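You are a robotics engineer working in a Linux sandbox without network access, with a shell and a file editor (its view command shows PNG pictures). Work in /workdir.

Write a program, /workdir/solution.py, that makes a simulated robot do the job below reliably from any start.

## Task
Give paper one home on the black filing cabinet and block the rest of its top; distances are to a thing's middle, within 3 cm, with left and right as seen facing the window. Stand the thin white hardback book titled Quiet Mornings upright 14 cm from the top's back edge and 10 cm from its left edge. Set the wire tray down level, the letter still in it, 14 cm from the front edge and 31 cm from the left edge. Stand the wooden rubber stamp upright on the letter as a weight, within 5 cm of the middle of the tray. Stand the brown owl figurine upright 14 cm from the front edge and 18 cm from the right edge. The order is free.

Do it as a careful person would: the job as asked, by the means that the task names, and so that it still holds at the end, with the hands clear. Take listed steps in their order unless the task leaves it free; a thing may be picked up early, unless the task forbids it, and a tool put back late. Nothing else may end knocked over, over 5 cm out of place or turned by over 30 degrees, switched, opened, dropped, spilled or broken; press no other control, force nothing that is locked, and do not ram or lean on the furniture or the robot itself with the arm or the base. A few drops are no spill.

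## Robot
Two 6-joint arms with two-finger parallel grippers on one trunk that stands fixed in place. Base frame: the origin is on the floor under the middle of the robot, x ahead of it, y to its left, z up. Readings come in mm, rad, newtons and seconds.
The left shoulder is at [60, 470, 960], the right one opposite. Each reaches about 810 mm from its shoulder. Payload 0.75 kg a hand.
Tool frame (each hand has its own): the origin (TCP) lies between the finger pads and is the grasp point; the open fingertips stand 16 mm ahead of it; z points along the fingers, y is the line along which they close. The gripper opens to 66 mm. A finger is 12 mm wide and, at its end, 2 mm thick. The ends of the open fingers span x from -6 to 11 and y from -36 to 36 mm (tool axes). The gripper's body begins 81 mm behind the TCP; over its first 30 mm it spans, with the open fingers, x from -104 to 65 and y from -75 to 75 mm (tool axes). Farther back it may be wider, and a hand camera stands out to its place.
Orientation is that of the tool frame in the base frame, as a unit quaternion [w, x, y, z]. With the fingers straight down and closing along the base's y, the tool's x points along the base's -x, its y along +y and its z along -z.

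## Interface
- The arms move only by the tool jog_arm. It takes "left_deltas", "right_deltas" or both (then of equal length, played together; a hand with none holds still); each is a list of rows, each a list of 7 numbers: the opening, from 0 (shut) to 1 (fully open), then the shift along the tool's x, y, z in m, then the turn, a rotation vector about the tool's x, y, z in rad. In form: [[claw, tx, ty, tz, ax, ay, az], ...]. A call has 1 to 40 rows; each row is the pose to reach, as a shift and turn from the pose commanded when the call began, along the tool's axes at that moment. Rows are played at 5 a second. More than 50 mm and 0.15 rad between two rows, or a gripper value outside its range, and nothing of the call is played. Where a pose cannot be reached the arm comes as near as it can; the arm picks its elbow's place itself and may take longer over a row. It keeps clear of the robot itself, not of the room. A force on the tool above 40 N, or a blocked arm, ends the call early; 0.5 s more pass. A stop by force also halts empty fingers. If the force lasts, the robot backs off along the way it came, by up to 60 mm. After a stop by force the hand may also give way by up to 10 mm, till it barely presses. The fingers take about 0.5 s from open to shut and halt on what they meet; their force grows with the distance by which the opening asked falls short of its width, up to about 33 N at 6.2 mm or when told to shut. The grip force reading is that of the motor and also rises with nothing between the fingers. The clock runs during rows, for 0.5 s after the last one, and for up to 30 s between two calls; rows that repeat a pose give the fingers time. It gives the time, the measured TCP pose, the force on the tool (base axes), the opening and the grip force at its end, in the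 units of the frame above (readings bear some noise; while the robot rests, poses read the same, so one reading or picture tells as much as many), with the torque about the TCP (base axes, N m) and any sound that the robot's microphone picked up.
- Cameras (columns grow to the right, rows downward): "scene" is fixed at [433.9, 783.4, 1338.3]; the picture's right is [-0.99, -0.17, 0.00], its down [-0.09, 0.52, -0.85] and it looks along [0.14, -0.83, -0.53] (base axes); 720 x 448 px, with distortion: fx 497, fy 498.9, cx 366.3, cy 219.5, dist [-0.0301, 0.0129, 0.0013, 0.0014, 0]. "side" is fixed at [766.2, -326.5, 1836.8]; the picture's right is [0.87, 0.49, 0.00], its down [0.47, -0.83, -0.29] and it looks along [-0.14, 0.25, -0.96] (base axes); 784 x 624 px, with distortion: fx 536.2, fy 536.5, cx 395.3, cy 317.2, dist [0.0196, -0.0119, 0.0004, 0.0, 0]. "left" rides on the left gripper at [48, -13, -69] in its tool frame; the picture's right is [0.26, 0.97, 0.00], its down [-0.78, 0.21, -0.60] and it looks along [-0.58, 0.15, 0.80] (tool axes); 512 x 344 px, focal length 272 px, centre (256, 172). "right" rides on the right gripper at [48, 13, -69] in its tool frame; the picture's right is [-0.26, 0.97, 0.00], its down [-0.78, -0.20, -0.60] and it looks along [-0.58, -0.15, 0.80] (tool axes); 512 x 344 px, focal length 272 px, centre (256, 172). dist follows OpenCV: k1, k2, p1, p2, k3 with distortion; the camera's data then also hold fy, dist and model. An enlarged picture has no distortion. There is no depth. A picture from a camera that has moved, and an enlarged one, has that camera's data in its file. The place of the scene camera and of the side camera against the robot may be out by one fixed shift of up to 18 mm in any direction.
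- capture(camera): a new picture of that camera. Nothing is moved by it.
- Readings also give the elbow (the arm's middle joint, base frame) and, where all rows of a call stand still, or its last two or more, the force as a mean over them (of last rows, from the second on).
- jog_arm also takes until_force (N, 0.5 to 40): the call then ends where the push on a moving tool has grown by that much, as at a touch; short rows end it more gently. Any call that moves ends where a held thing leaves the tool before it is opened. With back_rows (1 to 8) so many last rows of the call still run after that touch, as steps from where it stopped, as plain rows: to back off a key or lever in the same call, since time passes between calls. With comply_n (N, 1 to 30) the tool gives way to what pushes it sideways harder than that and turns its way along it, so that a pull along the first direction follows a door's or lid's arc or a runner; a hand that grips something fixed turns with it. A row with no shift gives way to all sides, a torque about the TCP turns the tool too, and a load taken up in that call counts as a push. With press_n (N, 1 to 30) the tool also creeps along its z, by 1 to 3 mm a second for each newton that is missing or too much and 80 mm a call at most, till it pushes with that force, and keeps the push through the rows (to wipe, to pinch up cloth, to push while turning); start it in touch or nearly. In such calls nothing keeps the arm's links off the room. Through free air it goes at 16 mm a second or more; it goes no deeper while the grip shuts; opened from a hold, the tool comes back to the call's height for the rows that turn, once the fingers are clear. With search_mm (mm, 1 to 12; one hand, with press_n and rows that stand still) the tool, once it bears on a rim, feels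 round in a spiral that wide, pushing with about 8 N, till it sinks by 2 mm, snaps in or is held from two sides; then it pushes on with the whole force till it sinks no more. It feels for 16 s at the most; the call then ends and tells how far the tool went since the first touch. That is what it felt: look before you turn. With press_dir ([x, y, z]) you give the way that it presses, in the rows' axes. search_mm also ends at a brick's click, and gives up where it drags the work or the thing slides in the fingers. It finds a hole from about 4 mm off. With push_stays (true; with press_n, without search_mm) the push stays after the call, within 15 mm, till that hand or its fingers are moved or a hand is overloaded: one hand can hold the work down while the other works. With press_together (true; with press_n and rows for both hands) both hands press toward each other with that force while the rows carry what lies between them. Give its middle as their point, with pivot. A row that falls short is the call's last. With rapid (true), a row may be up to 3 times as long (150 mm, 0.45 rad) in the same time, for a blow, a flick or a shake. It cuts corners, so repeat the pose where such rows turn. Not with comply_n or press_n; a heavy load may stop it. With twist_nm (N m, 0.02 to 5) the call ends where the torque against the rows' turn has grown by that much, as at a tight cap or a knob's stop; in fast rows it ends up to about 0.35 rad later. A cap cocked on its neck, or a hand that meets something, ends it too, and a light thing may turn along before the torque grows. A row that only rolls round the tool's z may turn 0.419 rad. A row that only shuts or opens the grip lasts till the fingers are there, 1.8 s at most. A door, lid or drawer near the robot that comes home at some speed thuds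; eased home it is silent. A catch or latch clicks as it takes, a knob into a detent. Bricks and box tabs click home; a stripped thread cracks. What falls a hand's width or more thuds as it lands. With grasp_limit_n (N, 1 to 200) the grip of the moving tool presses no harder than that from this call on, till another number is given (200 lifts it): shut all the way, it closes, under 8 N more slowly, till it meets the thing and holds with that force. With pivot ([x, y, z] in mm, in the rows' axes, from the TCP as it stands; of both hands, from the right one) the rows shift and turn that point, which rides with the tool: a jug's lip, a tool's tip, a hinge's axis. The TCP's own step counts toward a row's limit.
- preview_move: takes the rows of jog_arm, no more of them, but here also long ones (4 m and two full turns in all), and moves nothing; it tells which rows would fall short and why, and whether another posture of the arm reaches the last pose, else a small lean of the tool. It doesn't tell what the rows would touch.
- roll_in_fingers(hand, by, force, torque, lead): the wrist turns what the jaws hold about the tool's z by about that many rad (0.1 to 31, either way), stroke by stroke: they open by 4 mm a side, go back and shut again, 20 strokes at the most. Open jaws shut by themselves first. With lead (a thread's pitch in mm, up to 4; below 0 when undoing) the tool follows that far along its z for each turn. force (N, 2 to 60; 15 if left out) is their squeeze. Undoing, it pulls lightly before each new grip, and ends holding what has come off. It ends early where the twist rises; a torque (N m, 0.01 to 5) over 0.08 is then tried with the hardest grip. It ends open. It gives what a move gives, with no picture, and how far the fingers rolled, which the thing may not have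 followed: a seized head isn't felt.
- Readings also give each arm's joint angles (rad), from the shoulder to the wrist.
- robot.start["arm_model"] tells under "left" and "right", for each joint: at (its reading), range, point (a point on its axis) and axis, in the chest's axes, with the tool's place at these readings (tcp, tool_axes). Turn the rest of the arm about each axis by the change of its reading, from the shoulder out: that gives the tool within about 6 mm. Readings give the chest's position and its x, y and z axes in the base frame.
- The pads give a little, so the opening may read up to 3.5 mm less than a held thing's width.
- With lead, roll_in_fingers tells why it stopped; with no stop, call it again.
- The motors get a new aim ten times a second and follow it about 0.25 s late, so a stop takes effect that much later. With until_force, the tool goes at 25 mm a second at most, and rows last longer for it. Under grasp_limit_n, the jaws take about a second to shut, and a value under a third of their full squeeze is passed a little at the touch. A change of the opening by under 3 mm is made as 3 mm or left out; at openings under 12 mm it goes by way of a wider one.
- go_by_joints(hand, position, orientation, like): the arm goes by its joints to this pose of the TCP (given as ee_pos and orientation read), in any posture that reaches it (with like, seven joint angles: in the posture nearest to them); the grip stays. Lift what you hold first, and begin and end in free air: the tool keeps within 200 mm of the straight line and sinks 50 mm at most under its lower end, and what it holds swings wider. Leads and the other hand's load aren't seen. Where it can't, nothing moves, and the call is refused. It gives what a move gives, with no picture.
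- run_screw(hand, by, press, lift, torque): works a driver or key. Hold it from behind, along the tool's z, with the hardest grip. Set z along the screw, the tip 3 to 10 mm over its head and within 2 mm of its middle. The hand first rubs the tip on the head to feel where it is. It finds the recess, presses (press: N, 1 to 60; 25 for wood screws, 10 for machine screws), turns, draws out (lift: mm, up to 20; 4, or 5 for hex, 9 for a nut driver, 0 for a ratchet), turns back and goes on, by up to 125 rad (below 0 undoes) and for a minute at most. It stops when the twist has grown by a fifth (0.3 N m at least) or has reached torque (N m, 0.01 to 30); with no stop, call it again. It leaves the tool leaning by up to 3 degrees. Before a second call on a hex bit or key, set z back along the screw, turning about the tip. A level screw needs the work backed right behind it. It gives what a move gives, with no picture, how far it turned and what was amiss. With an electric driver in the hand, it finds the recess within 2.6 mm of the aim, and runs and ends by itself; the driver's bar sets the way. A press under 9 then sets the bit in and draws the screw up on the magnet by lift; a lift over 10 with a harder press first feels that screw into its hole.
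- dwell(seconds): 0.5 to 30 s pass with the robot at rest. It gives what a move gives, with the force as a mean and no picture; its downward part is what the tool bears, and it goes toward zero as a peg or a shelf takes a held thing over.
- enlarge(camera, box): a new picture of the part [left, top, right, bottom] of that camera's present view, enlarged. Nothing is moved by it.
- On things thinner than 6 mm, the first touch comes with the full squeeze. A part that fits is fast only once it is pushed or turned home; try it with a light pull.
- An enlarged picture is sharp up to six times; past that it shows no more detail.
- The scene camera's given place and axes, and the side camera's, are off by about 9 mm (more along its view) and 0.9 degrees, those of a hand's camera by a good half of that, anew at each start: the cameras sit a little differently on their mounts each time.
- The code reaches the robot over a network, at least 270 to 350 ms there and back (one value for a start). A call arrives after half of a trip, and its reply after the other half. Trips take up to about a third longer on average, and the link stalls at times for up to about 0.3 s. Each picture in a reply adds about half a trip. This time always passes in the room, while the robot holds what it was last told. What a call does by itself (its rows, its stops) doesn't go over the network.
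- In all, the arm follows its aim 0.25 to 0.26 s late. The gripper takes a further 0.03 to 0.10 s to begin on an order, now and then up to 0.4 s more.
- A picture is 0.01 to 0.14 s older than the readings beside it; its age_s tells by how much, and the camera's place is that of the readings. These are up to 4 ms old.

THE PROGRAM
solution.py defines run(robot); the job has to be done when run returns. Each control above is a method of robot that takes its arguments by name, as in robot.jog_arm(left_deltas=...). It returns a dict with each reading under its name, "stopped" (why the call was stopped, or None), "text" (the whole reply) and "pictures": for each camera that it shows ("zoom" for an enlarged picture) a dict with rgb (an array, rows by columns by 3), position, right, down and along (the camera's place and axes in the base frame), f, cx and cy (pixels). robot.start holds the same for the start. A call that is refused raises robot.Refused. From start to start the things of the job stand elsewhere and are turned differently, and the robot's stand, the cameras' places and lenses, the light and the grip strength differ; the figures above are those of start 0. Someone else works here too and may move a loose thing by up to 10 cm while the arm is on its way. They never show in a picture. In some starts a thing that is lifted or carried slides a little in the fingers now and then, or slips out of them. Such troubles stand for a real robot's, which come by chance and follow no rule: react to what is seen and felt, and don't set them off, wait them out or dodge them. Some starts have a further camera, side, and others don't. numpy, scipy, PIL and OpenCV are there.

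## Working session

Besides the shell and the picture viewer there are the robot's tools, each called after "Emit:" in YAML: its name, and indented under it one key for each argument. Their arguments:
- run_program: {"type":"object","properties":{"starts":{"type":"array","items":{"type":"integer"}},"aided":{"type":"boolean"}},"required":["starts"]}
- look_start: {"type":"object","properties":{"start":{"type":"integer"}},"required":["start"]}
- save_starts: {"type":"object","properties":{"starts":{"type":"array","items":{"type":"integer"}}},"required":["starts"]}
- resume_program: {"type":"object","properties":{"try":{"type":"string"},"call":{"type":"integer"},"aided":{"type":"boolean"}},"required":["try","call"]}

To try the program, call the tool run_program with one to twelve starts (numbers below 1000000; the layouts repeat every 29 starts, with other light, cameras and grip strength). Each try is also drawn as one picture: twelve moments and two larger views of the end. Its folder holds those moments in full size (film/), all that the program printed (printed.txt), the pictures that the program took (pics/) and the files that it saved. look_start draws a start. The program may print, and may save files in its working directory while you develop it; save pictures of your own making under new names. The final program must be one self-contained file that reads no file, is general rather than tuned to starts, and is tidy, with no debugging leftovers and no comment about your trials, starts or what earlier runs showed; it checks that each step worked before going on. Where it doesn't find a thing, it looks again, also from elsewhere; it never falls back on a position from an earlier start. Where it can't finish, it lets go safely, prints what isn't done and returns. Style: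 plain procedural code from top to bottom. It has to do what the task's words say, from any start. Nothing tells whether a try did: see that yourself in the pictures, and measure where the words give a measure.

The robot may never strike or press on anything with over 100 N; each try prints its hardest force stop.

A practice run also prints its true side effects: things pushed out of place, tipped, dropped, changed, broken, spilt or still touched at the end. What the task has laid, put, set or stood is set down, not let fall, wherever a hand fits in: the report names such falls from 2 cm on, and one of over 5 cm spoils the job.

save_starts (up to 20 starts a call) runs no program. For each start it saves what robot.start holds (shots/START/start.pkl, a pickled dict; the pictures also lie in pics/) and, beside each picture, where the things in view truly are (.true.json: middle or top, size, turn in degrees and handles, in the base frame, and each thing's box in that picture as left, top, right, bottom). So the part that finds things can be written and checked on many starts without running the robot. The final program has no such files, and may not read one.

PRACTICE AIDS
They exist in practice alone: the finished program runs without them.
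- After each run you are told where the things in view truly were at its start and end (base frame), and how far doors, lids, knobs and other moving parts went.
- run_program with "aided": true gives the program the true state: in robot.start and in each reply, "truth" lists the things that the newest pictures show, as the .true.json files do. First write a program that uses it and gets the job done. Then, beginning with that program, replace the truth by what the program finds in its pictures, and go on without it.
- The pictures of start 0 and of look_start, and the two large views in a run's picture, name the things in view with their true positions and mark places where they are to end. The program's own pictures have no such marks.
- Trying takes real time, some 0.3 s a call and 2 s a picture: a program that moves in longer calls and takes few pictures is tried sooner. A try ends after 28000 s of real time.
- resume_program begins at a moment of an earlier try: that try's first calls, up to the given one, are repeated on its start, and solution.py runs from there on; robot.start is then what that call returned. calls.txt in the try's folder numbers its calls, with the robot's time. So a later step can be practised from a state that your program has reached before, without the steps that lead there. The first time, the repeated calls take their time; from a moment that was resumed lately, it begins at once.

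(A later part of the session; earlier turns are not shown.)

```bash
cd /workdir; ls dev; wc -l dev/p*.py
```

```text
build.sh
cal.py
cal_true.pkl
campose.pkl
dbg.py
e4.py
e5.py
e6.py
e7.py
exp1.py
exp2.py
exp3.py
fing.py
g1.py
g2.py
gt.py
kin.py
lay.py
layouts.pkl
load.py
o1
o2
p1.py
p2.py
p3.py
p4.py
p5.py
resume.py
show.py
sil.pkl
t0.py
t1.py
t10.py
t11.py
t12.py
t13.py
t14.py
t15.py
t16.py
t2.py
t3.py
t4.py
t5.py
t6.py
t7.py
t8.py
t9.py
vis.py
  180 dev/p1.py
  223 dev/p2.py
  150 dev/p3.py
  131 dev/p4.py
  272 dev/p5.py
  956 total
```

```bash
cd /workdir/dev; cat p1.py p2.py
```

```text
from types import SimpleNamespace

import cv2
import numpy as np
from scipy.spatial import ConvexHull
from scipy.spatial.transform import Rotation

# Lengths are in mm, angles in rad, and a pose is a 4 x 4 matrix in the base frame.
HANDS = ("left", "right")
JOINTS = [0, 1, 3, 4, 5, 6]  # the readings' third joint is a fixed dummy
UP = np.array([0.0, 0.0, 1.0])
FULL_OPENING = 66.0
JOINT_LAG = np.array([0.003, 0.017, 0.006, 0.003, 0.003, 0.002])  # friction keeps a joint this far behind its aim
JOINT_GIVE = np.array([0, 0.005, 0.004, 0.01, 0.01, 0])  # and each N m of load this much more
# What the readings may be out by: six joint offsets, the sag of three joints, the camera's turn and shift on its mount.
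ERROR_SPREAD = np.array([0.015] * 3 + [0.05] * 3 + [0.002, 0.003, 0.006] + [0.012] * 3 + [6.0] * 3)


class Trouble(Exception):
    """A step did not work."""


# ---------------------------------------------------------------- poses and kinematics

def pose(position=(0, 0, 0), turn=(0, 0, 0)):
    T = np.eye(4)
    T[:3, :3] = cv2.Rodrigues(np.array(turn, float))[0]
    T[:3, 3] = position
    return T


def turn_of(T):
    return Rotation.from_matrix(T[:3, :3]).as_rotvec()


def yaw_of(T):
    return np.arctan2(T[1, 0], T[0, 0])


def apply(T, points):
    return np.asarray(points, float) @ T[:3, :3].T + T[:3, 3]


def inv(T):
    return np.linalg.inv(T)


def length(v):
    return np.linalg.norm(v, axis=-1)


def wrap(angle):
    return (angle + np.pi) % (2 * np.pi) - np.pi


def blend(A, B, part):
    """The pose that lies this part of the way from A to B."""
    T = pose(turn=part * turn_of(B @ inv(A))) @ A
    T[:3, 3] = A[:3, 3] + part * (B[:3, 3] - A[:3, 3])
    return T


def given_camera(picture):
    """A camera's pose as the robot gives it: x right, y down, z along."""
    axes = np.transpose([picture["right"], picture["down"], picture["along"]])
    return pose(picture["position"], Rotation.from_matrix(axes).as_rotvec())


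def read_arm(start, hand):
    """The arm's joint axes and tool pose in the base frame, at the start's joint readings."""
    model = start["arm_model"][hand]
    chest = pose(start["chest position"], Rotation.from_matrix(np.transpose(start["chest axes"])).as_rotvec())
    axes = np.array(model["axis"])[JOINTS] @ chest[:3, :3].T
    tool = chest @ pose(model["tcp"], Rotation.from_matrix(np.transpose(model["tool_axes"])).as_rotvec())
    return SimpleNamespace(
        at=np.array(model["at"])[JOINTS], limits=np.array(model["range"])[JOINTS],
        points=apply(chest, np.array(model["point"])[JOINTS]), axes=axes / length(axes)[:, None],
        tool=tool, mount=inv(tool) @ given_camera(start["pictures"][hand]), errors=np.zeros(len(ERROR_SPREAD)),
        opening=FULL_OPENING, side=np.zeros(6), weight=0.0)


def forward(arm, q):
    """The tool's pose, and a point on each joint's axis and its direction, at joint angles q."""
    T, points, axes = np.eye(4), [], []
    for point, axis, angle in zip(arm.points, arm.axes, q - arm.at):
        points.append(apply(T, point))
        axes.append(T[:3, :3] @ axis)
        step = pose(turn=axis * angle)
        step[:3, 3] = point - step[:3, :3] @ point
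        T = T @ step
    return T @ arm.tool, np.array(points), np.array(axes)


def gravity_load(arm, q):
    """Rough torques (N m) of the arm's own weight on the shoulder, elbow and wrist."""
    tool, points, axes = forward(arm, q)
    middles = np.array([points[1] + points[2], points[2] + points[4], points[4] + tool[:3, 3]]) / 2
    return np.array([axes[j] @ np.cross(np.sum(middles[k:] - points[j], axis=0), -0.008 * UP)
                     for k, j in enumerate((1, 2, 4))])


def true_angles(arm, q, load):
    angles = q + arm.errors[:6]
    angles[[1, 2, 4]] += arm.errors[6:9] * load
    return angles


def true_tool(arm, q=None):
    """Where the tool really is when the joints read q (by default, now)."""
    q = arm.q if q is None else q
    return forward(arm, true_angles(arm, q, gravity_load(arm, q)))[0]


# ---------------------------------------------------------------- motion

def note(w, reply):
    """Keep the readings of a reply."""
    for hand, arm in w.arms.items():
        arm.q = np.array(reply[hand + "_joint angles"])[JOINTS]
        arm.gap = reply[hand + "_opening"]
        arm.force = np.array(reply[hand + "_wrist_force"])
    return reply["stopped"]


def lead(arm, q, side, weight):
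    """How far beyond q the soft joints must be aimed, against friction on this side and a held weight (N)."""
    tool, points, axes = forward(arm, q)
    return side * JOINT_LAG + np.sum(axes * np.cross(tool[:3, 3] - points, weight * UP), axis=1) / 1000 * JOINT_GIVE


def play(w, aims):
    """Aim the arms at equally long lists of joint angles, of which the first is the present aim; tell of a stop."""
    aims = {hand: [forward(w.arms[hand], q)[0] for q in each] for hand, each in aims.items()}
    rows = {hand: poses[:1] for hand, poses in aims.items()}
    for k in range(1, min(map(len, aims.values()))):
        steps = [inv(poses[k - 1]) @ poses[k] for poses in aims.values()]
        parts = int(max(max(length(T[:3, 3]) / 48, length(turn_of(T)) / 0.14) for T in steps)) + 1
        for hand, poses in aims.items():
            rows[hand] += [blend(poses[k - 1], poses[k], (i + 1) / parts) for i in range(parts)]
    for first in range(0, min(map(len, rows.values())) - 1, 40):
        deltas = {}
        for hand, poses in rows.items():
            steps = [inv(poses[first]) @ T for T in poses[first + 1:first + 41]]
            claw = w.arms[hand].opening / FULL_OPENING
            deltas[hand + "_deltas"] = [[claw, *(T[:3, 3] / 1000).tolist(), *turn_of(T).tolist()] for T in steps]
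        stopped = note(w, w.robot.jog_arm(**deltas))
        if stopped:
            for hand in aims:  # a stop sets the aim to where the arm is
                w.arms[hand].side, w.arms[hand].weight = np.zeros(6), 0.0
            return stopped
    return None


def run_through(w, paths):
    """Run the arms through equally long lists of joint angles; tell of a stop."""
    aims = {}
    for hand, path in paths.items():
        arm = w.arms[hand]
        aims[hand] = [arm.q + lead(arm, arm.q, arm.side, arm.weight)]
        for q, step in zip(path, np.diff([arm.q, *path], axis=0)):
            arm.side = np.clip(arm.side + np.clip(step / 0.0015, -0.6, 0.6), -1, 1)
            aims[hand].append(q + lead(arm, q, arm.side, arm.weight))
    return play(w, aims)


def eased(count):
    part = np.arange(1, count + 1) / count
    return part * part * (3 - 2 * part)


def bear(w, hands, weight):
    """Let the resting arms share this weight (N), and take the strain of friction out of their joints."""
    aims = {}
    for hand in hands:
        arm = w.arms[hand]
        before = lead(arm, arm.q, arm.side, arm.weight)
        arm.side, arm.weight = np.zeros(6), weight / len(hands)
        aims[hand] = arm.q + np.linspace(before, lead(arm, arm.q, arm.side, arm.weight), 5)
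    if play(w, aims):
        raise Trouble("a resting arm was stopped")


# ---------------------------------------------------------------- shapes

def block(half_x, half_y, bottom, top):
    return np.array([(i * half_x, j * half_y, z) for i in (-1, 1) for j in (-1, 1) for z in (bottom, top)], float)


def turned(profile):
    """The corners of a round body, from its (radius, height) profile."""
    angles = np.arange(24) * np.pi / 12
    return np.array([(r * np.cos(a), r * np.sin(a), z) for r, z in profile for a in angles])


def spread_along(a, b, spacing):
    """Points spread over a line, each with the stretch of the line that it stands for."""
    count = max(1, round(length(b - a) / spacing))
    return [(a + (k + 0.5) / count * (b - a), (b - a) / count) for k in range(count)]


def solid(pieces, channel, spacing, lowest=-np.inf):
    """A shape of convex pieces that stands out by being higher in this channel of a picture."""
    samples, planes = [], []
    for corners in pieces:
        hull = ConvexHull(corners)
        planes.append(np.unique(hull.equations.round(5), axis=0))
        for face, neighbours in enumerate(hull.neighbors):
            for other in neighbours[neighbours > face]:
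                normals = hull.equations[[face, other], :3]
                a, b = corners[np.intersect1d(hull.simplices[face], hull.simplices[other])]
                if normals[0] @ normals[1] < 0.9999:
                    samples += [(point, step, *normals) for point, step in spread_along(a, b, spacing) if point[2] > lowest]
    points, steps, first, second = np.transpose(samples, (1, 0, 2))
    return SimpleNamespace(points=points, steps=steps, faces=(first, second), planes=planes, channel=channel)


def wirework(lines, spacing):
    """A shape of thin bright wires."""
    samples = [sample for a, b in np.array(lines, float) for sample in spread_along(a, b, spacing)]
    points, steps = np.transpose(samples, (1, 0, 2))
    return SimpleNamespace(points=points, steps=steps, faces=None, planes=[], channel="light")


def finger_corners(gap):
    """The corners of the two fingers in the tool frame."""
    return [np.array([(x, side * (gap / 2 + y), z) for x, y, z in FINGER]) for side in (-1, 1)]


FINGER = [(8.4, -0.15, 16), (-1.2, -0.15, 16), (8.4, 2.5, 16), (-1.2, 2.5, 16),
          (17.6, 7.7, -60), (-29.3, 7.7, -60), (23.1, 37.5, -60), (-29.3, 37.5, -60)]
TOP_HEIGHT, TOP_DEPTH, TOP_WIDTH = 780.0, 510.0, 790.0
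BOOK_DEPTH, BOOK_THICKNESS, BOOK_HEIGHT = 160.0, 22.0, 246.0
TRAY_X, TRAY_Y, RIM_HEIGHT, TRAY_FLOOR = 122.0, 172.5, 75.0, 4.5  # to the middle of the wires; the front is open
KNOB_HEIGHT, KNOB_RADIUS = 63.0, 15.0
OWL_HEAD_HEIGHT = 80.0
SHAPES = {
    "cabinet": solid([block(TOP_DEPTH / 2, TOP_WIDTH / 2, -300, -2)], "dark", 12, -100),
    "book": solid([block(BOOK_DEPTH / 2, BOOK_THICKNESS / 2, 0, BOOK_HEIGHT)], "light", 6),
    "letter": solid([block(108, 139.7, -0.2, 0)], "light", 8),
    "tray": wirework(
        [[(-TRAY_X + 10, y, z), (TRAY_X - 10, y, z)] for y in (-TRAY_Y, TRAY_Y) for z in (TRAY_FLOOR, RIM_HEIGHT)]
        + [[(x, -TRAY_Y + 10, z), (x, TRAY_Y - 10, z)]
           for x, z in ((TRAY_X, RIM_HEIGHT), (TRAY_X, TRAY_FLOOR), (-TRAY_X, TRAY_FLOOR))]
        + [[(x, y, 12), (x, y, RIM_HEIGHT - 8)] for x in (-TRAY_X, -40, 40) for y in (-TRAY_Y, TRAY_Y)], 8),
    "stamp": solid([block(31, 15, 1, 20), turned([(9, 20), (6.5, 50)]),
                    turned([(KNOB_RADIUS * np.sin(a), KNOB_HEIGHT + KNOB_RADIUS * np.cos(a))
                            for a in np.linspace(0.2, 2.7, 9)])], "warm", 4),
    "owl": solid([turned([(26, 0), (26, 7), (19.5, 10)]), turned([(19.5, 10), (30, 36), (27.5, 59), (22.5, 68)]),
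                  turned([(22.5, 68), (24.3, 81), (15, 91), (5, 94)])], "warm", 4),
}
TRAY_SPACE = solid([block(TRAY_X + 15, TRAY_Y + 15, -10, RIM_HEIGHT + 8)], "light", 50)


# ---------------------------------------------------------------- pictures

def develop(w, hand, picture):
    """Prepare a hand camera's picture for measuring."""
    arm = w.arms[hand]
    red, green, blue = cv2.split(cv2.GaussianBlur(np.float32(picture["rgb"]), (0, 0), 0.7))
    light = (red + green + blue) / 3 + 12
    unlit = np.minimum(cv2.morphologyEx(red, cv2.MORPH_OPEN, np.ones((7, 7))), 1.8 * np.percentile(red, 35) + 8)
    return SimpleNamespace(
        hand=hand, q=arm.q, load=gravity_load(arm, arm.q), fingers=finger_corners(arm.gap), rgb=picture["rgb"],
        mount=inv(forward(arm, arm.q)[0]) @ given_camera(picture), shake=np.zeros(6), edges={},
        f=picture["f"], centre=np.array([picture["cx"], picture["cy"]]) - 0.5, size=np.array(light.shape[::-1]),
        channels={"light": light, "dark": -unlit, "warm": red - blue})


def locate(w, pic):
    """Set a picture's tool and camera pose from the arm's calibration, and mask the fingers in it."""
    arm = w.arms[pic.hand]
    tool, pic.points, pic.axes = forward(arm, true_angles(arm, pic.q, pic.load))
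    pic.tool = tool @ pose(pic.shake[3:], pic.shake[:3])
    pic.camera = pic.tool @ pic.mount @ pose(arm.errors[12:], arm.errors[9:12])
    pic.clear = np.zeros(pic.size[::-1], np.uint8)
    pic.clear[3:-3, 3:-3] = 1
    for corners in pic.fingers:
        hull = cv2.convexHull(np.int32(pixels(pic, apply(pic.tool, corners))))
        cv2.fillConvexPoly(pic.clear, hull, 0)
        cv2.polylines(pic.clear, [hull], True, 0, 11)
    return pic


def pixels(pic, points):
    seen = (points - pic.camera[:3, 3]) @ pic.camera[:3, :3]
    return pic.centre + pic.f * seen[..., :2] / np.maximum(seen[..., 2:], 1.0)


def look_up(image, spots, *layer):
    """An image's values at these pixels; those outside it take the value of its border."""
    return image[(*layer, np.clip(spots[..., 1] + 0.5, 0, image.shape[-2] - 1).astype(int),
                  np.clip(spots[..., 0] + 0.5, 0, image.shape[-1] - 1).astype(int))]


def behind(shape, eye, points):
    """Which points the shape hides from the eye; all in the shape's own frame."""
    hidden = np.zeros(len(points), bool)
    for planes in shape.planes:
        height = planes[:, :3] @ eye + planes[:, 3] + 0.6
        rate = (points - eye) @ planes[:, :3].T
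        cut = -height / np.where(np.abs(rate) < 1e-9, 1e-9, rate)
        enter, leave = np.where(rate < 0, cut, 0).max(1), np.where(rate >= 0, cut, 1).min(1)
        hidden |= enter < leave
    return hidden


def outline(shape, T, pic, blockers=()):
    """The visible outline of a shape at pose T: points, inward normals in the picture, and lengths in pixels."""
    eye = apply(inv(T), pic.camera[:3, 3])
    points, steps = shape.points, shape.steps
    inward = np.cross(steps, points - eye)
    if shape.faces:
        facing = [np.sum(normals * (eye - points), axis=1) > 0 for normals in shape.faces]
        chosen = np.flatnonzero(facing[0] != facing[1])
        chosen = chosen[~behind(shape, eye, 2 * points[chosen] - eye)]
        inward *= -np.sign(np.sum(inward * sum(shape.faces), axis=1, keepdims=True))
        points, steps, inward = points[chosen], steps[chosen], inward[chosen]
    points, steps, inward = apply(T, points), steps @ T[:3, :3].T, inward @ T[:3, :3].T
    keep = (points - pic.camera[:3, 3]) @ pic.camera[:3, 2] > 20
    for other, place in blockers:
        keep &= ~behind(other, apply(inv(place), pic.camera[:3, 3]), apply(inv(place), points))
    points, steps, normals = points[keep], steps[keep], inward[keep] @ pic.camera[:3, :2]
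    spans = length(pixels(pic, points + steps / 2) - pixels(pic, points - steps / 2))
    return points, normals / (length(normals)[:, None] + 1e-9), spans


def edge_maps(pic, channel, slack):
    """For 16 directions, how near each pixel is to an edge at which the channel rises that way."""
    if (channel, slack) not in pic.edges:
        image, light = (cv2.GaussianBlur(pic.channels[each], (0, 0), 1.0) for each in (channel, "light"))
        dx, dy = cv2.Sobel(image, cv2.CV_32F, 1, 0) / 8, cv2.Sobel(image, cv2.CV_32F, 0, 1) / 8
        strength, angle = np.minimum(np.hypot(dx, dy) / light / 0.06, 1) ** 2 * pic.clear, np.arctan2(dy, dx)
        maps = []
        for k in range(16):
            near = np.float32(strength * np.clip((np.cos(angle - k * np.pi / 8) - 0.85) / 0.11, 0, 1))
            near = cv2.GaussianBlur(cv2.dilate(near, np.ones((slack, slack))), (0, 0), slack / 3)
            maps.append((near - 0.7 * cv2.blur(near, (61, 61))) * pic.clear)
        pic.edges[channel, slack] = np.array(maps)
    return pic.edges[channel, slack]


def match(pic, shape, T, moves, slack, blockers=()):
    """For each move (in the base frame) of the shape from T: its outline's length on edges, and its length in view."""
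    points, normals, spans = outline(shape, T, pic, blockers)
    stride = len(spans) // 40 + 1
    points, normals, spans = points[::stride], normals[::stride], np.float32(np.minimum(spans[::stride], 8) * stride)
    points = np.float32(np.vstack([points.T, np.ones(len(points))]))
    lens = np.array([[pic.f, 0, pic.centre[0], 0], [0, pic.f, pic.centre[1], 0], [0, 0, 1, 0]]) @ inv(pic.camera)
    directions = np.round(np.arctan2(normals[:, 1], normals[:, 0]) * 8 / np.pi).astype(int) % 16
    lengths = []
    for some in np.array_split(moves, len(moves) // 4000 + 1):
        seen = np.float32(lens @ some) @ points
        spots = np.moveaxis(seen[:, :2] / np.maximum(seen[:, 2:], 1), 1, 2)
        lengths.append([look_up(edge_maps(pic, shape.channel, slack), spots, directions) @ spans, look_up(pic.clear, spots) @ spans])
    return np.hstack(lengths)


def measure(pic, shape, T, reach, blockers=()):
    """Find the edges within reach (pixels) of a shape's outline."""
    points, normals, spans = outline(shape, T, pic, blockers)
    spots = pixels(pic, points)
    keep = look_up(pic.clear, spots) > 0
    points, normals, spans, spots = points[keep], normals[keep], np.minimum(spans[keep], 8), spots[keep]
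    found, shifts, contrast = np.zeros(len(points), bool), np.zeros(len(points)), np.zeros(len(points))
    if len(points):
        distance = np.median(length(points - pic.camera[:3, 3]))
        half = 2 if shape.faces else max(4, round(9 * pic.f / distance))  # half the edge's or wire's width, in half pixels
        offsets = np.arange(-2 * reach - half - 1, 2 * reach + half + 2) / 2
        line = spots[:, None] + offsets[:, None] * normals[:, None]
        across = normals[:, None, ::-1] * [1, -1]
        profile, light = (np.mean([cv2.remap(pic.channels[each], np.float32(line + k * across), None, cv2.INTER_LINEAR,
                                             borderMode=cv2.BORDER_REPLICATE) for k in (-1.5, 0, 1.5)], axis=0)
                          for each in (shape.channel, "light"))
        before, middle, after = profile[:, :-2 * half], profile[:, half:-half], profile[:, 2 * half:]
        rise = after - before if shape.faces else middle - (before + after) / 2 - np.abs(after - before) / 4
        low, peak, high, offsets = rise[:, :-2], rise[:, 1:-1], rise[:, 2:], offsets[half + 1:-half - 1]
        contrasts = peak / light[:, half + 1:-half - 1] * (peak >= np.maximum(low, high))
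        best = np.arange(len(points)), np.argmax(contrasts * np.exp(-0.5 * (offsets / reach) ** 2), axis=1)
        contrast = contrasts[best]
        found = contrast > 0.06
        shifts = offsets[best[1]] + 0.25 * (low - high)[best] / np.minimum((low - 2 * peak + high)[best], -1e-9)
    return SimpleNamespace(
        points=apply(inv(T), points[found]), spots=(spots + shifts[:, None] * normals)[found], normals=normals[found],
        weights=(spans / 8 * np.minimum(contrast / 0.25, 1))[found],
        in_view=spans.sum(), on_edge=spans[found & (np.abs(shifts) < 1.5 + reach / 4)].sum())


def misfit(pic, marks, T):
    """How far (pixels) the marks lie off the outline, and how that changes with a small turn and shift of the shape."""
    points = apply(T, marks.points)
    seen = apply(inv(pic.camera), points)
    slope = np.column_stack([marks.normals, -np.sum(marks.normals * seen[:, :2], axis=1) / seen[:, 2]])
    slope = (slope * pic.f / seen[:, 2:]) @ pic.camera[:3, :3].T
    return np.sum((pixels(pic, points) - marks.spots) * marks.normals, axis=1), np.hstack([np.cross(points, slope), slope])


def screws(axes, points):
    """As columns, the motions (turn, shift of the origin) of turning about these axes through these points."""
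    return np.hstack([axes, np.cross(points, axes)]).T


def slides(axes):
    return np.hstack([np.zeros_like(axes), axes]).T
```

```bash
cd /workdir/dev; cat p3.py p4.py
```

```text
# ---------------------------------------------------------------- fitting the shapes to the pictures

AHEAD = pose((620, 0, TOP_HEIGHT))  # the middle of the space in which the cabinet is looked for
YAW_RANGE = {"cabinet": 0.06, "book": 1.5, "letter": 0.75, "tray": 0.75, "stamp": 1.5, "owl": 0.0}  # how far to search either way
SHAKE_SPREAD = np.array([0.003] * 3 + [1.2] * 3)  # what the calibration leaves unexplained in one picture


def freedoms(name, T):
    """As columns, the ways in which a thing at rest can lie differently."""
    shifts = slides(np.eye(3)[:3 if name == "letter" else 2])
    return shifts if name == "owl" else np.hstack([shifts, screws(UP[None], T[None, :3, 3])])


def error_motions(pic):
    """As columns, how the camera moves with each of the arm's errors."""
    joints, axes = screws(pic.axes, pic.points), pic.camera[:3, :3].T
    return np.hstack([joints, joints[:, [1, 2, 4]] * pic.load, screws(axes, pic.camera[None, :3, 3]), slides(axes)])


def moved(T, motion):
    """The pose T after a small motion (turn, shift of the origin)."""
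    return pose(T[:3, 3] + motion[3:] + np.cross(motion[:3], T[:3, 3]), turn_of(pose(turn=motion[:3]) @ T))


def blockers_of(w, name):
    """The shapes that may hide a thing's outline, with their poses."""
    shapes = SHAPES | {"tray": TRAY_SPACE} if name == "cabinet" else SHAPES
    return [(shapes[other], T) for other, T in w.things.items() if other not in (name, "cabinet", "letter")]


def fit(w, pics, free, reaches, silhouettes=()):
    """Adjust the free things' poses till their outlines lie on the edges; with silhouettes, the arms' errors too."""
    columns, count = {}, 0
    sizes = [(name, freedoms(name, w.things[name]).shape[1]) for name in free] + [(k, 6) for k in range(len(pics))]
    for key, size in sizes + [(pic.hand, len(ERROR_SPREAD)) for pic in silhouettes]:
        columns[key], count = np.arange(count, count + size), count + size
    for reach in reaches:
        normal, gradient = np.zeros((count, count)), np.zeros(count)

        def add(keys, slopes, misses, weights):
            index = np.concatenate([columns[key] for key in keys])
            normal[np.ix_(index, index)] += slopes.T @ (slopes * weights[:, None])
            gradient[index] += slopes.T @ (misses * weights)

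        def add_outline(pic, shape, T, blockers, motions):
            marks = measure(pic, shape, T, reach, blockers)
            misses, slopes = misfit(pic, marks, T)
            weights = marks.weights / (1 + (misses / (0.3 * reach)) ** 2) / (0.5 + 0.15 * reach) ** 2
            add(motions, slopes @ np.hstack(list(motions.values())), misses, weights)

        for k, pic in enumerate(pics):
            axes = pic.tool[:3, :3].T
            camera = {k: -np.hstack([screws(axes, pic.tool[None, :3, 3]), slides(axes)])}
            if silhouettes:
                camera[pic.hand] = -error_motions(pic)
            for name, T in w.things.items():
                own = {name: freedoms(name, T)} if name in free else {}
                add_outline(pic, SHAPES[name], T, blockers_of(w, name), camera | own)
            add([k], np.eye(6), pic.shake, SHAKE_SPREAD ** -2)
        for pic in silhouettes:
            on_mount = np.arange(len(ERROR_SPREAD)) >= 9
            add_outline(pic, pic.shape, pic.tool, (), {pic.hand: -error_motions(pic) * on_mount})
            add([pic.hand], np.eye(len(ERROR_SPREAD)), w.arms[pic.hand].errors, ERROR_SPREAD ** -2)
        for name in free:
            slopes = freedoms(name, w.things[name])
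            add([name], np.eye(slopes.shape[1]), np.zeros(slopes.shape[1]), np.where(slopes[2] > 0, 0.2, 20.0) ** -2)
        step = -np.linalg.solve(normal, gradient)
        for name in free:
            w.things[name] = moved(w.things[name], freedoms(name, w.things[name]) @ step[columns[name]])
        for pic in silhouettes:
            w.arms[pic.hand].errors += step[columns[pic.hand]]
        for k, pic in enumerate(pics):
            pic.shake += step[columns[k]]
        for pic in [*pics, *silhouettes]:
            locate(w, pic)


def grid(*axes):
    return np.stack(np.meshgrid(*axes, indexing="ij"), axis=-1).reshape(-1, len(axes))


def steps_to(limit, step):
    return np.arange(-int(limit / step), int(limit / step) + 1) * step


def poses(positions, turns):
    """Many poses at once."""
    T = np.tile(np.eye(4), (max(len(positions), len(turns)), 1, 1))
    T[:, :3, :3], T[:, :3, 3] = Rotation.from_rotvec(turns).as_matrix(), positions
    return T


def finger_silhouette(w, pics):
    """One picture of a hand's fingers, which are all that stays dark in all its pictures; sets the camera's shift by it."""
    pic = SimpleNamespace(**vars(pics[0]))
    pic.shape, pic.fingers, pic.shake, pic.edges = solid(pic.fingers, "dark", 1.5, -25), [], np.zeros(6), {}
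    light = np.max([each.channels["light"] for each in pics], axis=0)
    pic.channels = {"light": light, "dark": -light}
    locate(w, pic)
    shifts = grid(*[steps_to(18, 1.5)] * 3)
    scores = match(pic, pic.shape, pic.tool, poses(-shifts @ pic.camera[:3, :3].T, np.zeros((1, 3))), 7)[0]
    w.arms[pic.hand].errors[12:] = shifts[scores.argmax()]
    return locate(w, pic)


def find_cabinet(w, pics):
    """Search at once for the cabinet's top ahead of the robot and for the errors of both wrists."""
    places = poses(grid(steps_to(120, 20), steps_to(180, 20), [0]), np.zeros((1, 3)))
    errors = grid(*[steps_to(0.1, 0.025)] * 3)
    scores = {hand: np.zeros((len(places), len(errors))) for hand in HANDS}
    for pic in pics:
        undo = np.eye(4)
        for axis, point, angles in zip(pic.axes[3:], pic.points[3:], errors.T):
            undo = pose(point) @ poses(np.zeros((1, 3)), -angles[:, None] * axis) @ pose(-point) @ undo
        scores[pic.hand] += match(pic, SHAPES["cabinet"], AHEAD, (undo @ places[:, None]).reshape(-1, 4, 4), 13)[0].reshape(len(places), -1)
    best = sum(score.max(axis=1) for score in scores.values()).argmax()
    w.things["cabinet"] = places[best] @ AHEAD
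    for hand, score in scores.items():
        w.arms[hand].errors[3:6] = errors[score[best].argmax()]
    for pic in pics:
        locate(w, pic)


def search(w, name, pics, middle, extent, slack):
    """Put a thing where, within this extent of the middle, its outline lies best on the pictures' edges."""
    shape, step = SHAPES[name], 0.8 * slack + 1
    fine_yaws = steps_to(min(YAW_RANGE[name], 0.19), step / length(shape.points[:, :2]).max())
    small = poses(*np.hsplit(grid(steps_to(52, step), steps_to(52, step), [0], [0], [0], fine_yaws), 2))
    best = (-np.inf, None)
    for x, y, yaw in grid(steps_to(extent[0] + 50, 100), steps_to(extent[1] + 50, 100), steps_to(YAW_RANGE[name], 0.35)):
        T = middle @ pose((x, y, 0), (0, 0, yaw))
        moves = pose(T[:3, 3]) @ small @ pose(-T[:3, 3])
        on_edge, in_view = sum(match(pic, shape, T, moves, slack, blockers_of(w, name)) for pic in pics)
        scores = on_edge / np.sqrt(in_view + 100)
        twin = {"owl": "stamp", "stamp": "owl"}.get(name)
        if twin in w.things:
            scores[length((moves @ T - w.things[twin])[:, :2, 3]) < 45] = -1
        if scores.max() > best[0]:
            best = (scores.max(), moves[scores.argmax()] @ T)
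    w.things[name] = best[1]
    return best[0]


def support(w, name, pics):
    """The share of a thing's visible outline that lies on edges, and that outline's length in pixels."""
    marks = [measure(pic, SHAPES[name], w.things[name], 3, blockers_of(w, name)) for pic in pics]
    in_view = sum(each.in_view for each in marks)
    return sum(each.on_edge for each in marks) / (in_view + 1), in_view


# ---------------------------------------------------------------- reach and room

HAND_BODY = np.vstack([grid(np.linspace(-104, 65, 8), np.linspace(-75, 75, 7), [-81, -111]),
                       grid([35, 72], [-35, 0, 35], [-58]), grid([-130, 60], [-40, 0, 40], [-140]),
                       grid([-40, 40], [-40, 40], [-170, -200, -230])])
OBSTACLES = SHAPES | {"tray": solid([block(TRAY_X + 3, 3, 0, RIM_HEIGHT + 3) + (0, y, 0) for y in (-TRAY_Y, TRAY_Y)]
                                    + [block(3, TRAY_Y, 0, RIM_HEIGHT + 3) + (TRAY_X, 0, 0)], "light", 50)}


def aim(point, heading, pitch, roll=0.0):
    """A tool pose whose fingers point this way and this far below level; with no roll, the camera is underneath."""
    return pose(point, (0, 0, heading)) @ pose(turn=(0, np.pi / 2 + pitch, 0)) @ pose(turn=(0, 0, roll))


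def bearing(arm, point):
    """The direction of a point as seen from the arm's shoulder."""
    return np.arctan2(point[1] - arm.points[0][1], point[0] - arm.points[0][0])


def solve(arm, T, near=None):
    """The joint readings that put the true tool at T, with the elbow up and the wrist bent; None if out of reach."""
    wrist = apply(T, (0, 0, -200))
    if length(wrist - arm.points[1]) > 600:
        return None
    q = np.array([bearing(arm, wrist) * arm.axes[0][2], 0.3, 1.0, 0.0, 1.0, 0.0]) if near is None else np.array(near)
    for _ in range(40):
        tool, points, axes = forward(arm, true_angles(arm, q, gravity_load(arm, q)))
        shift, turn = wrist - apply(tool, (0, 0, -200)), turn_of(T @ inv(tool))
        if length(shift) < 0.05 and length(turn) < 3e-4:
            inside = np.all((q > arm.limits[:, 0] + 0.04) & (q < arm.limits[:, 1] - 0.04)) and q[4] > 0.2
            return q if inside else None
        slopes = np.hstack([np.cross(axes, apply(tool, (0, 0, -200)) - points) / 300, axes]).T
        step = np.linalg.solve(slopes.T @ slopes + 1e-4 * np.eye(6), slopes.T @ np.hstack([shift / 300, turn]))
        q = q + step / max(1, 2 * np.abs(step[:3]).max(), np.abs(step[3:]).max())
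        if q[4] < 0:
            q[3:] = q[3] + np.pi, -q[4], q[5] + np.pi
        q = wrap(q)
    return None


def distance_to(name, T, points):
    """About how far the nearest of the points is from the thing at pose T."""
    points = apply(inv(T), points)
    return min((points @ planes[:, :3].T + planes[:, 3]).max(axis=1).min() for planes in OBSTACLES[name].planes)


def room(w, hand, q, things, gripped=None):
    """How far the hand and forearm stay from the top, the window and the things; the fingers may touch the gripped one."""
    arm = w.arms[hand]
    tool, joints, _ = forward(arm, q + arm.errors[:6])
    body = np.vstack([apply(tool, HAND_BODY), np.linspace(joints[2], joints[4], 8) - 35 * UP])
    corners = np.vstack(finger_corners(FULL_OPENING)).reshape(4, 4, 3)
    fingers = apply(tool, np.linspace(corners[::2], corners[1::2], 6).reshape(-1, 3))
    both = np.vstack([body, fingers])
    on_top = apply(inv(things["cabinet"]), both)
    gaps = [on_top[:, 2].min() - 10, body[:, 2].min() - TOP_HEIGHT - 25, TOP_DEPTH / 2 + 20 - on_top[:, 0].max()]
    return min(gaps + [distance_to(name, T, body if name == gripped else both)
                       for name, T in things.items() if name not in ("cabinet", "letter")])


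def stretch(arm, tool):
    """How far the wrist is from the shoulder."""
    return length(apply(tool, (0, 0, -200)) - arm.points[1])


def move(w, lay_paths):
    """Run the paths that lay_paths gives from where the arms are. On a stretched arm friction alone can read as a
    force that stops it; only then is the move taken up again."""
    for _ in range(5):
        paths = lay_paths()
        weight = sum(w.arms[hand].weight for hand in paths)
        stopped = run_through(w, paths)
        if not stopped:
            return
        if "force" not in stopped or max(stretch(w.arms[hand], true_tool(w.arms[hand])) for hand in paths) < 540:
            break
        bear(w, paths, weight)
    raise Trouble(f"an arm was {stopped}")


def travel(w, goals):
    """Swing the empty hands to these joint angles, over the things if these are in the way."""
    def lay_paths():
        count = int(max(np.max(np.abs(q - w.arms[hand].q) / [0.05, 0.04, 0.06, 0.1, 0.1, 0.1]) for hand, q in goals.items())) + 6
        arch = np.outer(np.sin(np.pi * np.arange(1, count + 1) / count), [0, -1, 0, 0, 0, 0])
        paths = {}
        for hand, goal in goals.items():
            paths[hand] = w.arms[hand].q + np.outer(eased(count), goal - w.arms[hand].q)
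            if "cabinet" in w.things:
                paths[hand] = max((paths[hand] + rise * arch for rise in (0, 0.1, 0.2, 0.35, 0.5)),
                                  key=lambda path: sum(min(room(w, hand, q, w.things), 35) for q in path))
        return paths

    move(w, lay_paths)


def glide(w, goals, speed=40.0):
    """Move the tools in straight lines to these poses, at about this many mm a second."""
    def lay_paths():
        starts = {hand: true_tool(w.arms[hand]) for hand in goals}
        steps = [inv(starts[hand]) @ T for hand, T in goals.items()]
        count = int(max(length(T[:3, 3]) + 200 * length(turn_of(T)) for T in steps) * 5 / speed) + 6
        paths = {hand: [w.arms[hand].q] for hand in goals}
        for hand, path in paths.items():
            for part in eased(count):
                path.append(solve(w.arms[hand], blend(starts[hand], goals[hand], part), path[-1]))
                if path[-1] is None:
                    raise Trouble(f"the {hand} hand cannot reach along its way")
        return {hand: path[1:] for hand, path in paths.items()}

    move(w, lay_paths)


def settle(w, goals, within=2.0, speed=40.0):
    """Glide to these poses, and make up for what the soft joints leave of the move."""
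    for _ in range(5):
        if max(length((true_tool(w.arms[hand]) - T)[:3, 3]) for hand, T in goals.items()) > within:
            glide(w, goals, speed)


def set_fingers(w, hands, opening, rows=4):
    """Bring the fingers to this opening in even steps, with the arms at rest."""
    deltas = {}
    for hand in hands:
        arm = w.arms[hand]
        openings = np.clip(np.linspace(arm.gap, opening, rows + 1)[1:], 0, FULL_OPENING)
        deltas[hand + "_deltas"] = [[float(each / FULL_OPENING), 0, 0, 0, 0, 0, 0] for each in [*openings, opening, opening]]
        arm.opening = opening
    note(w, w.robot.jog_arm(**deltas))
```

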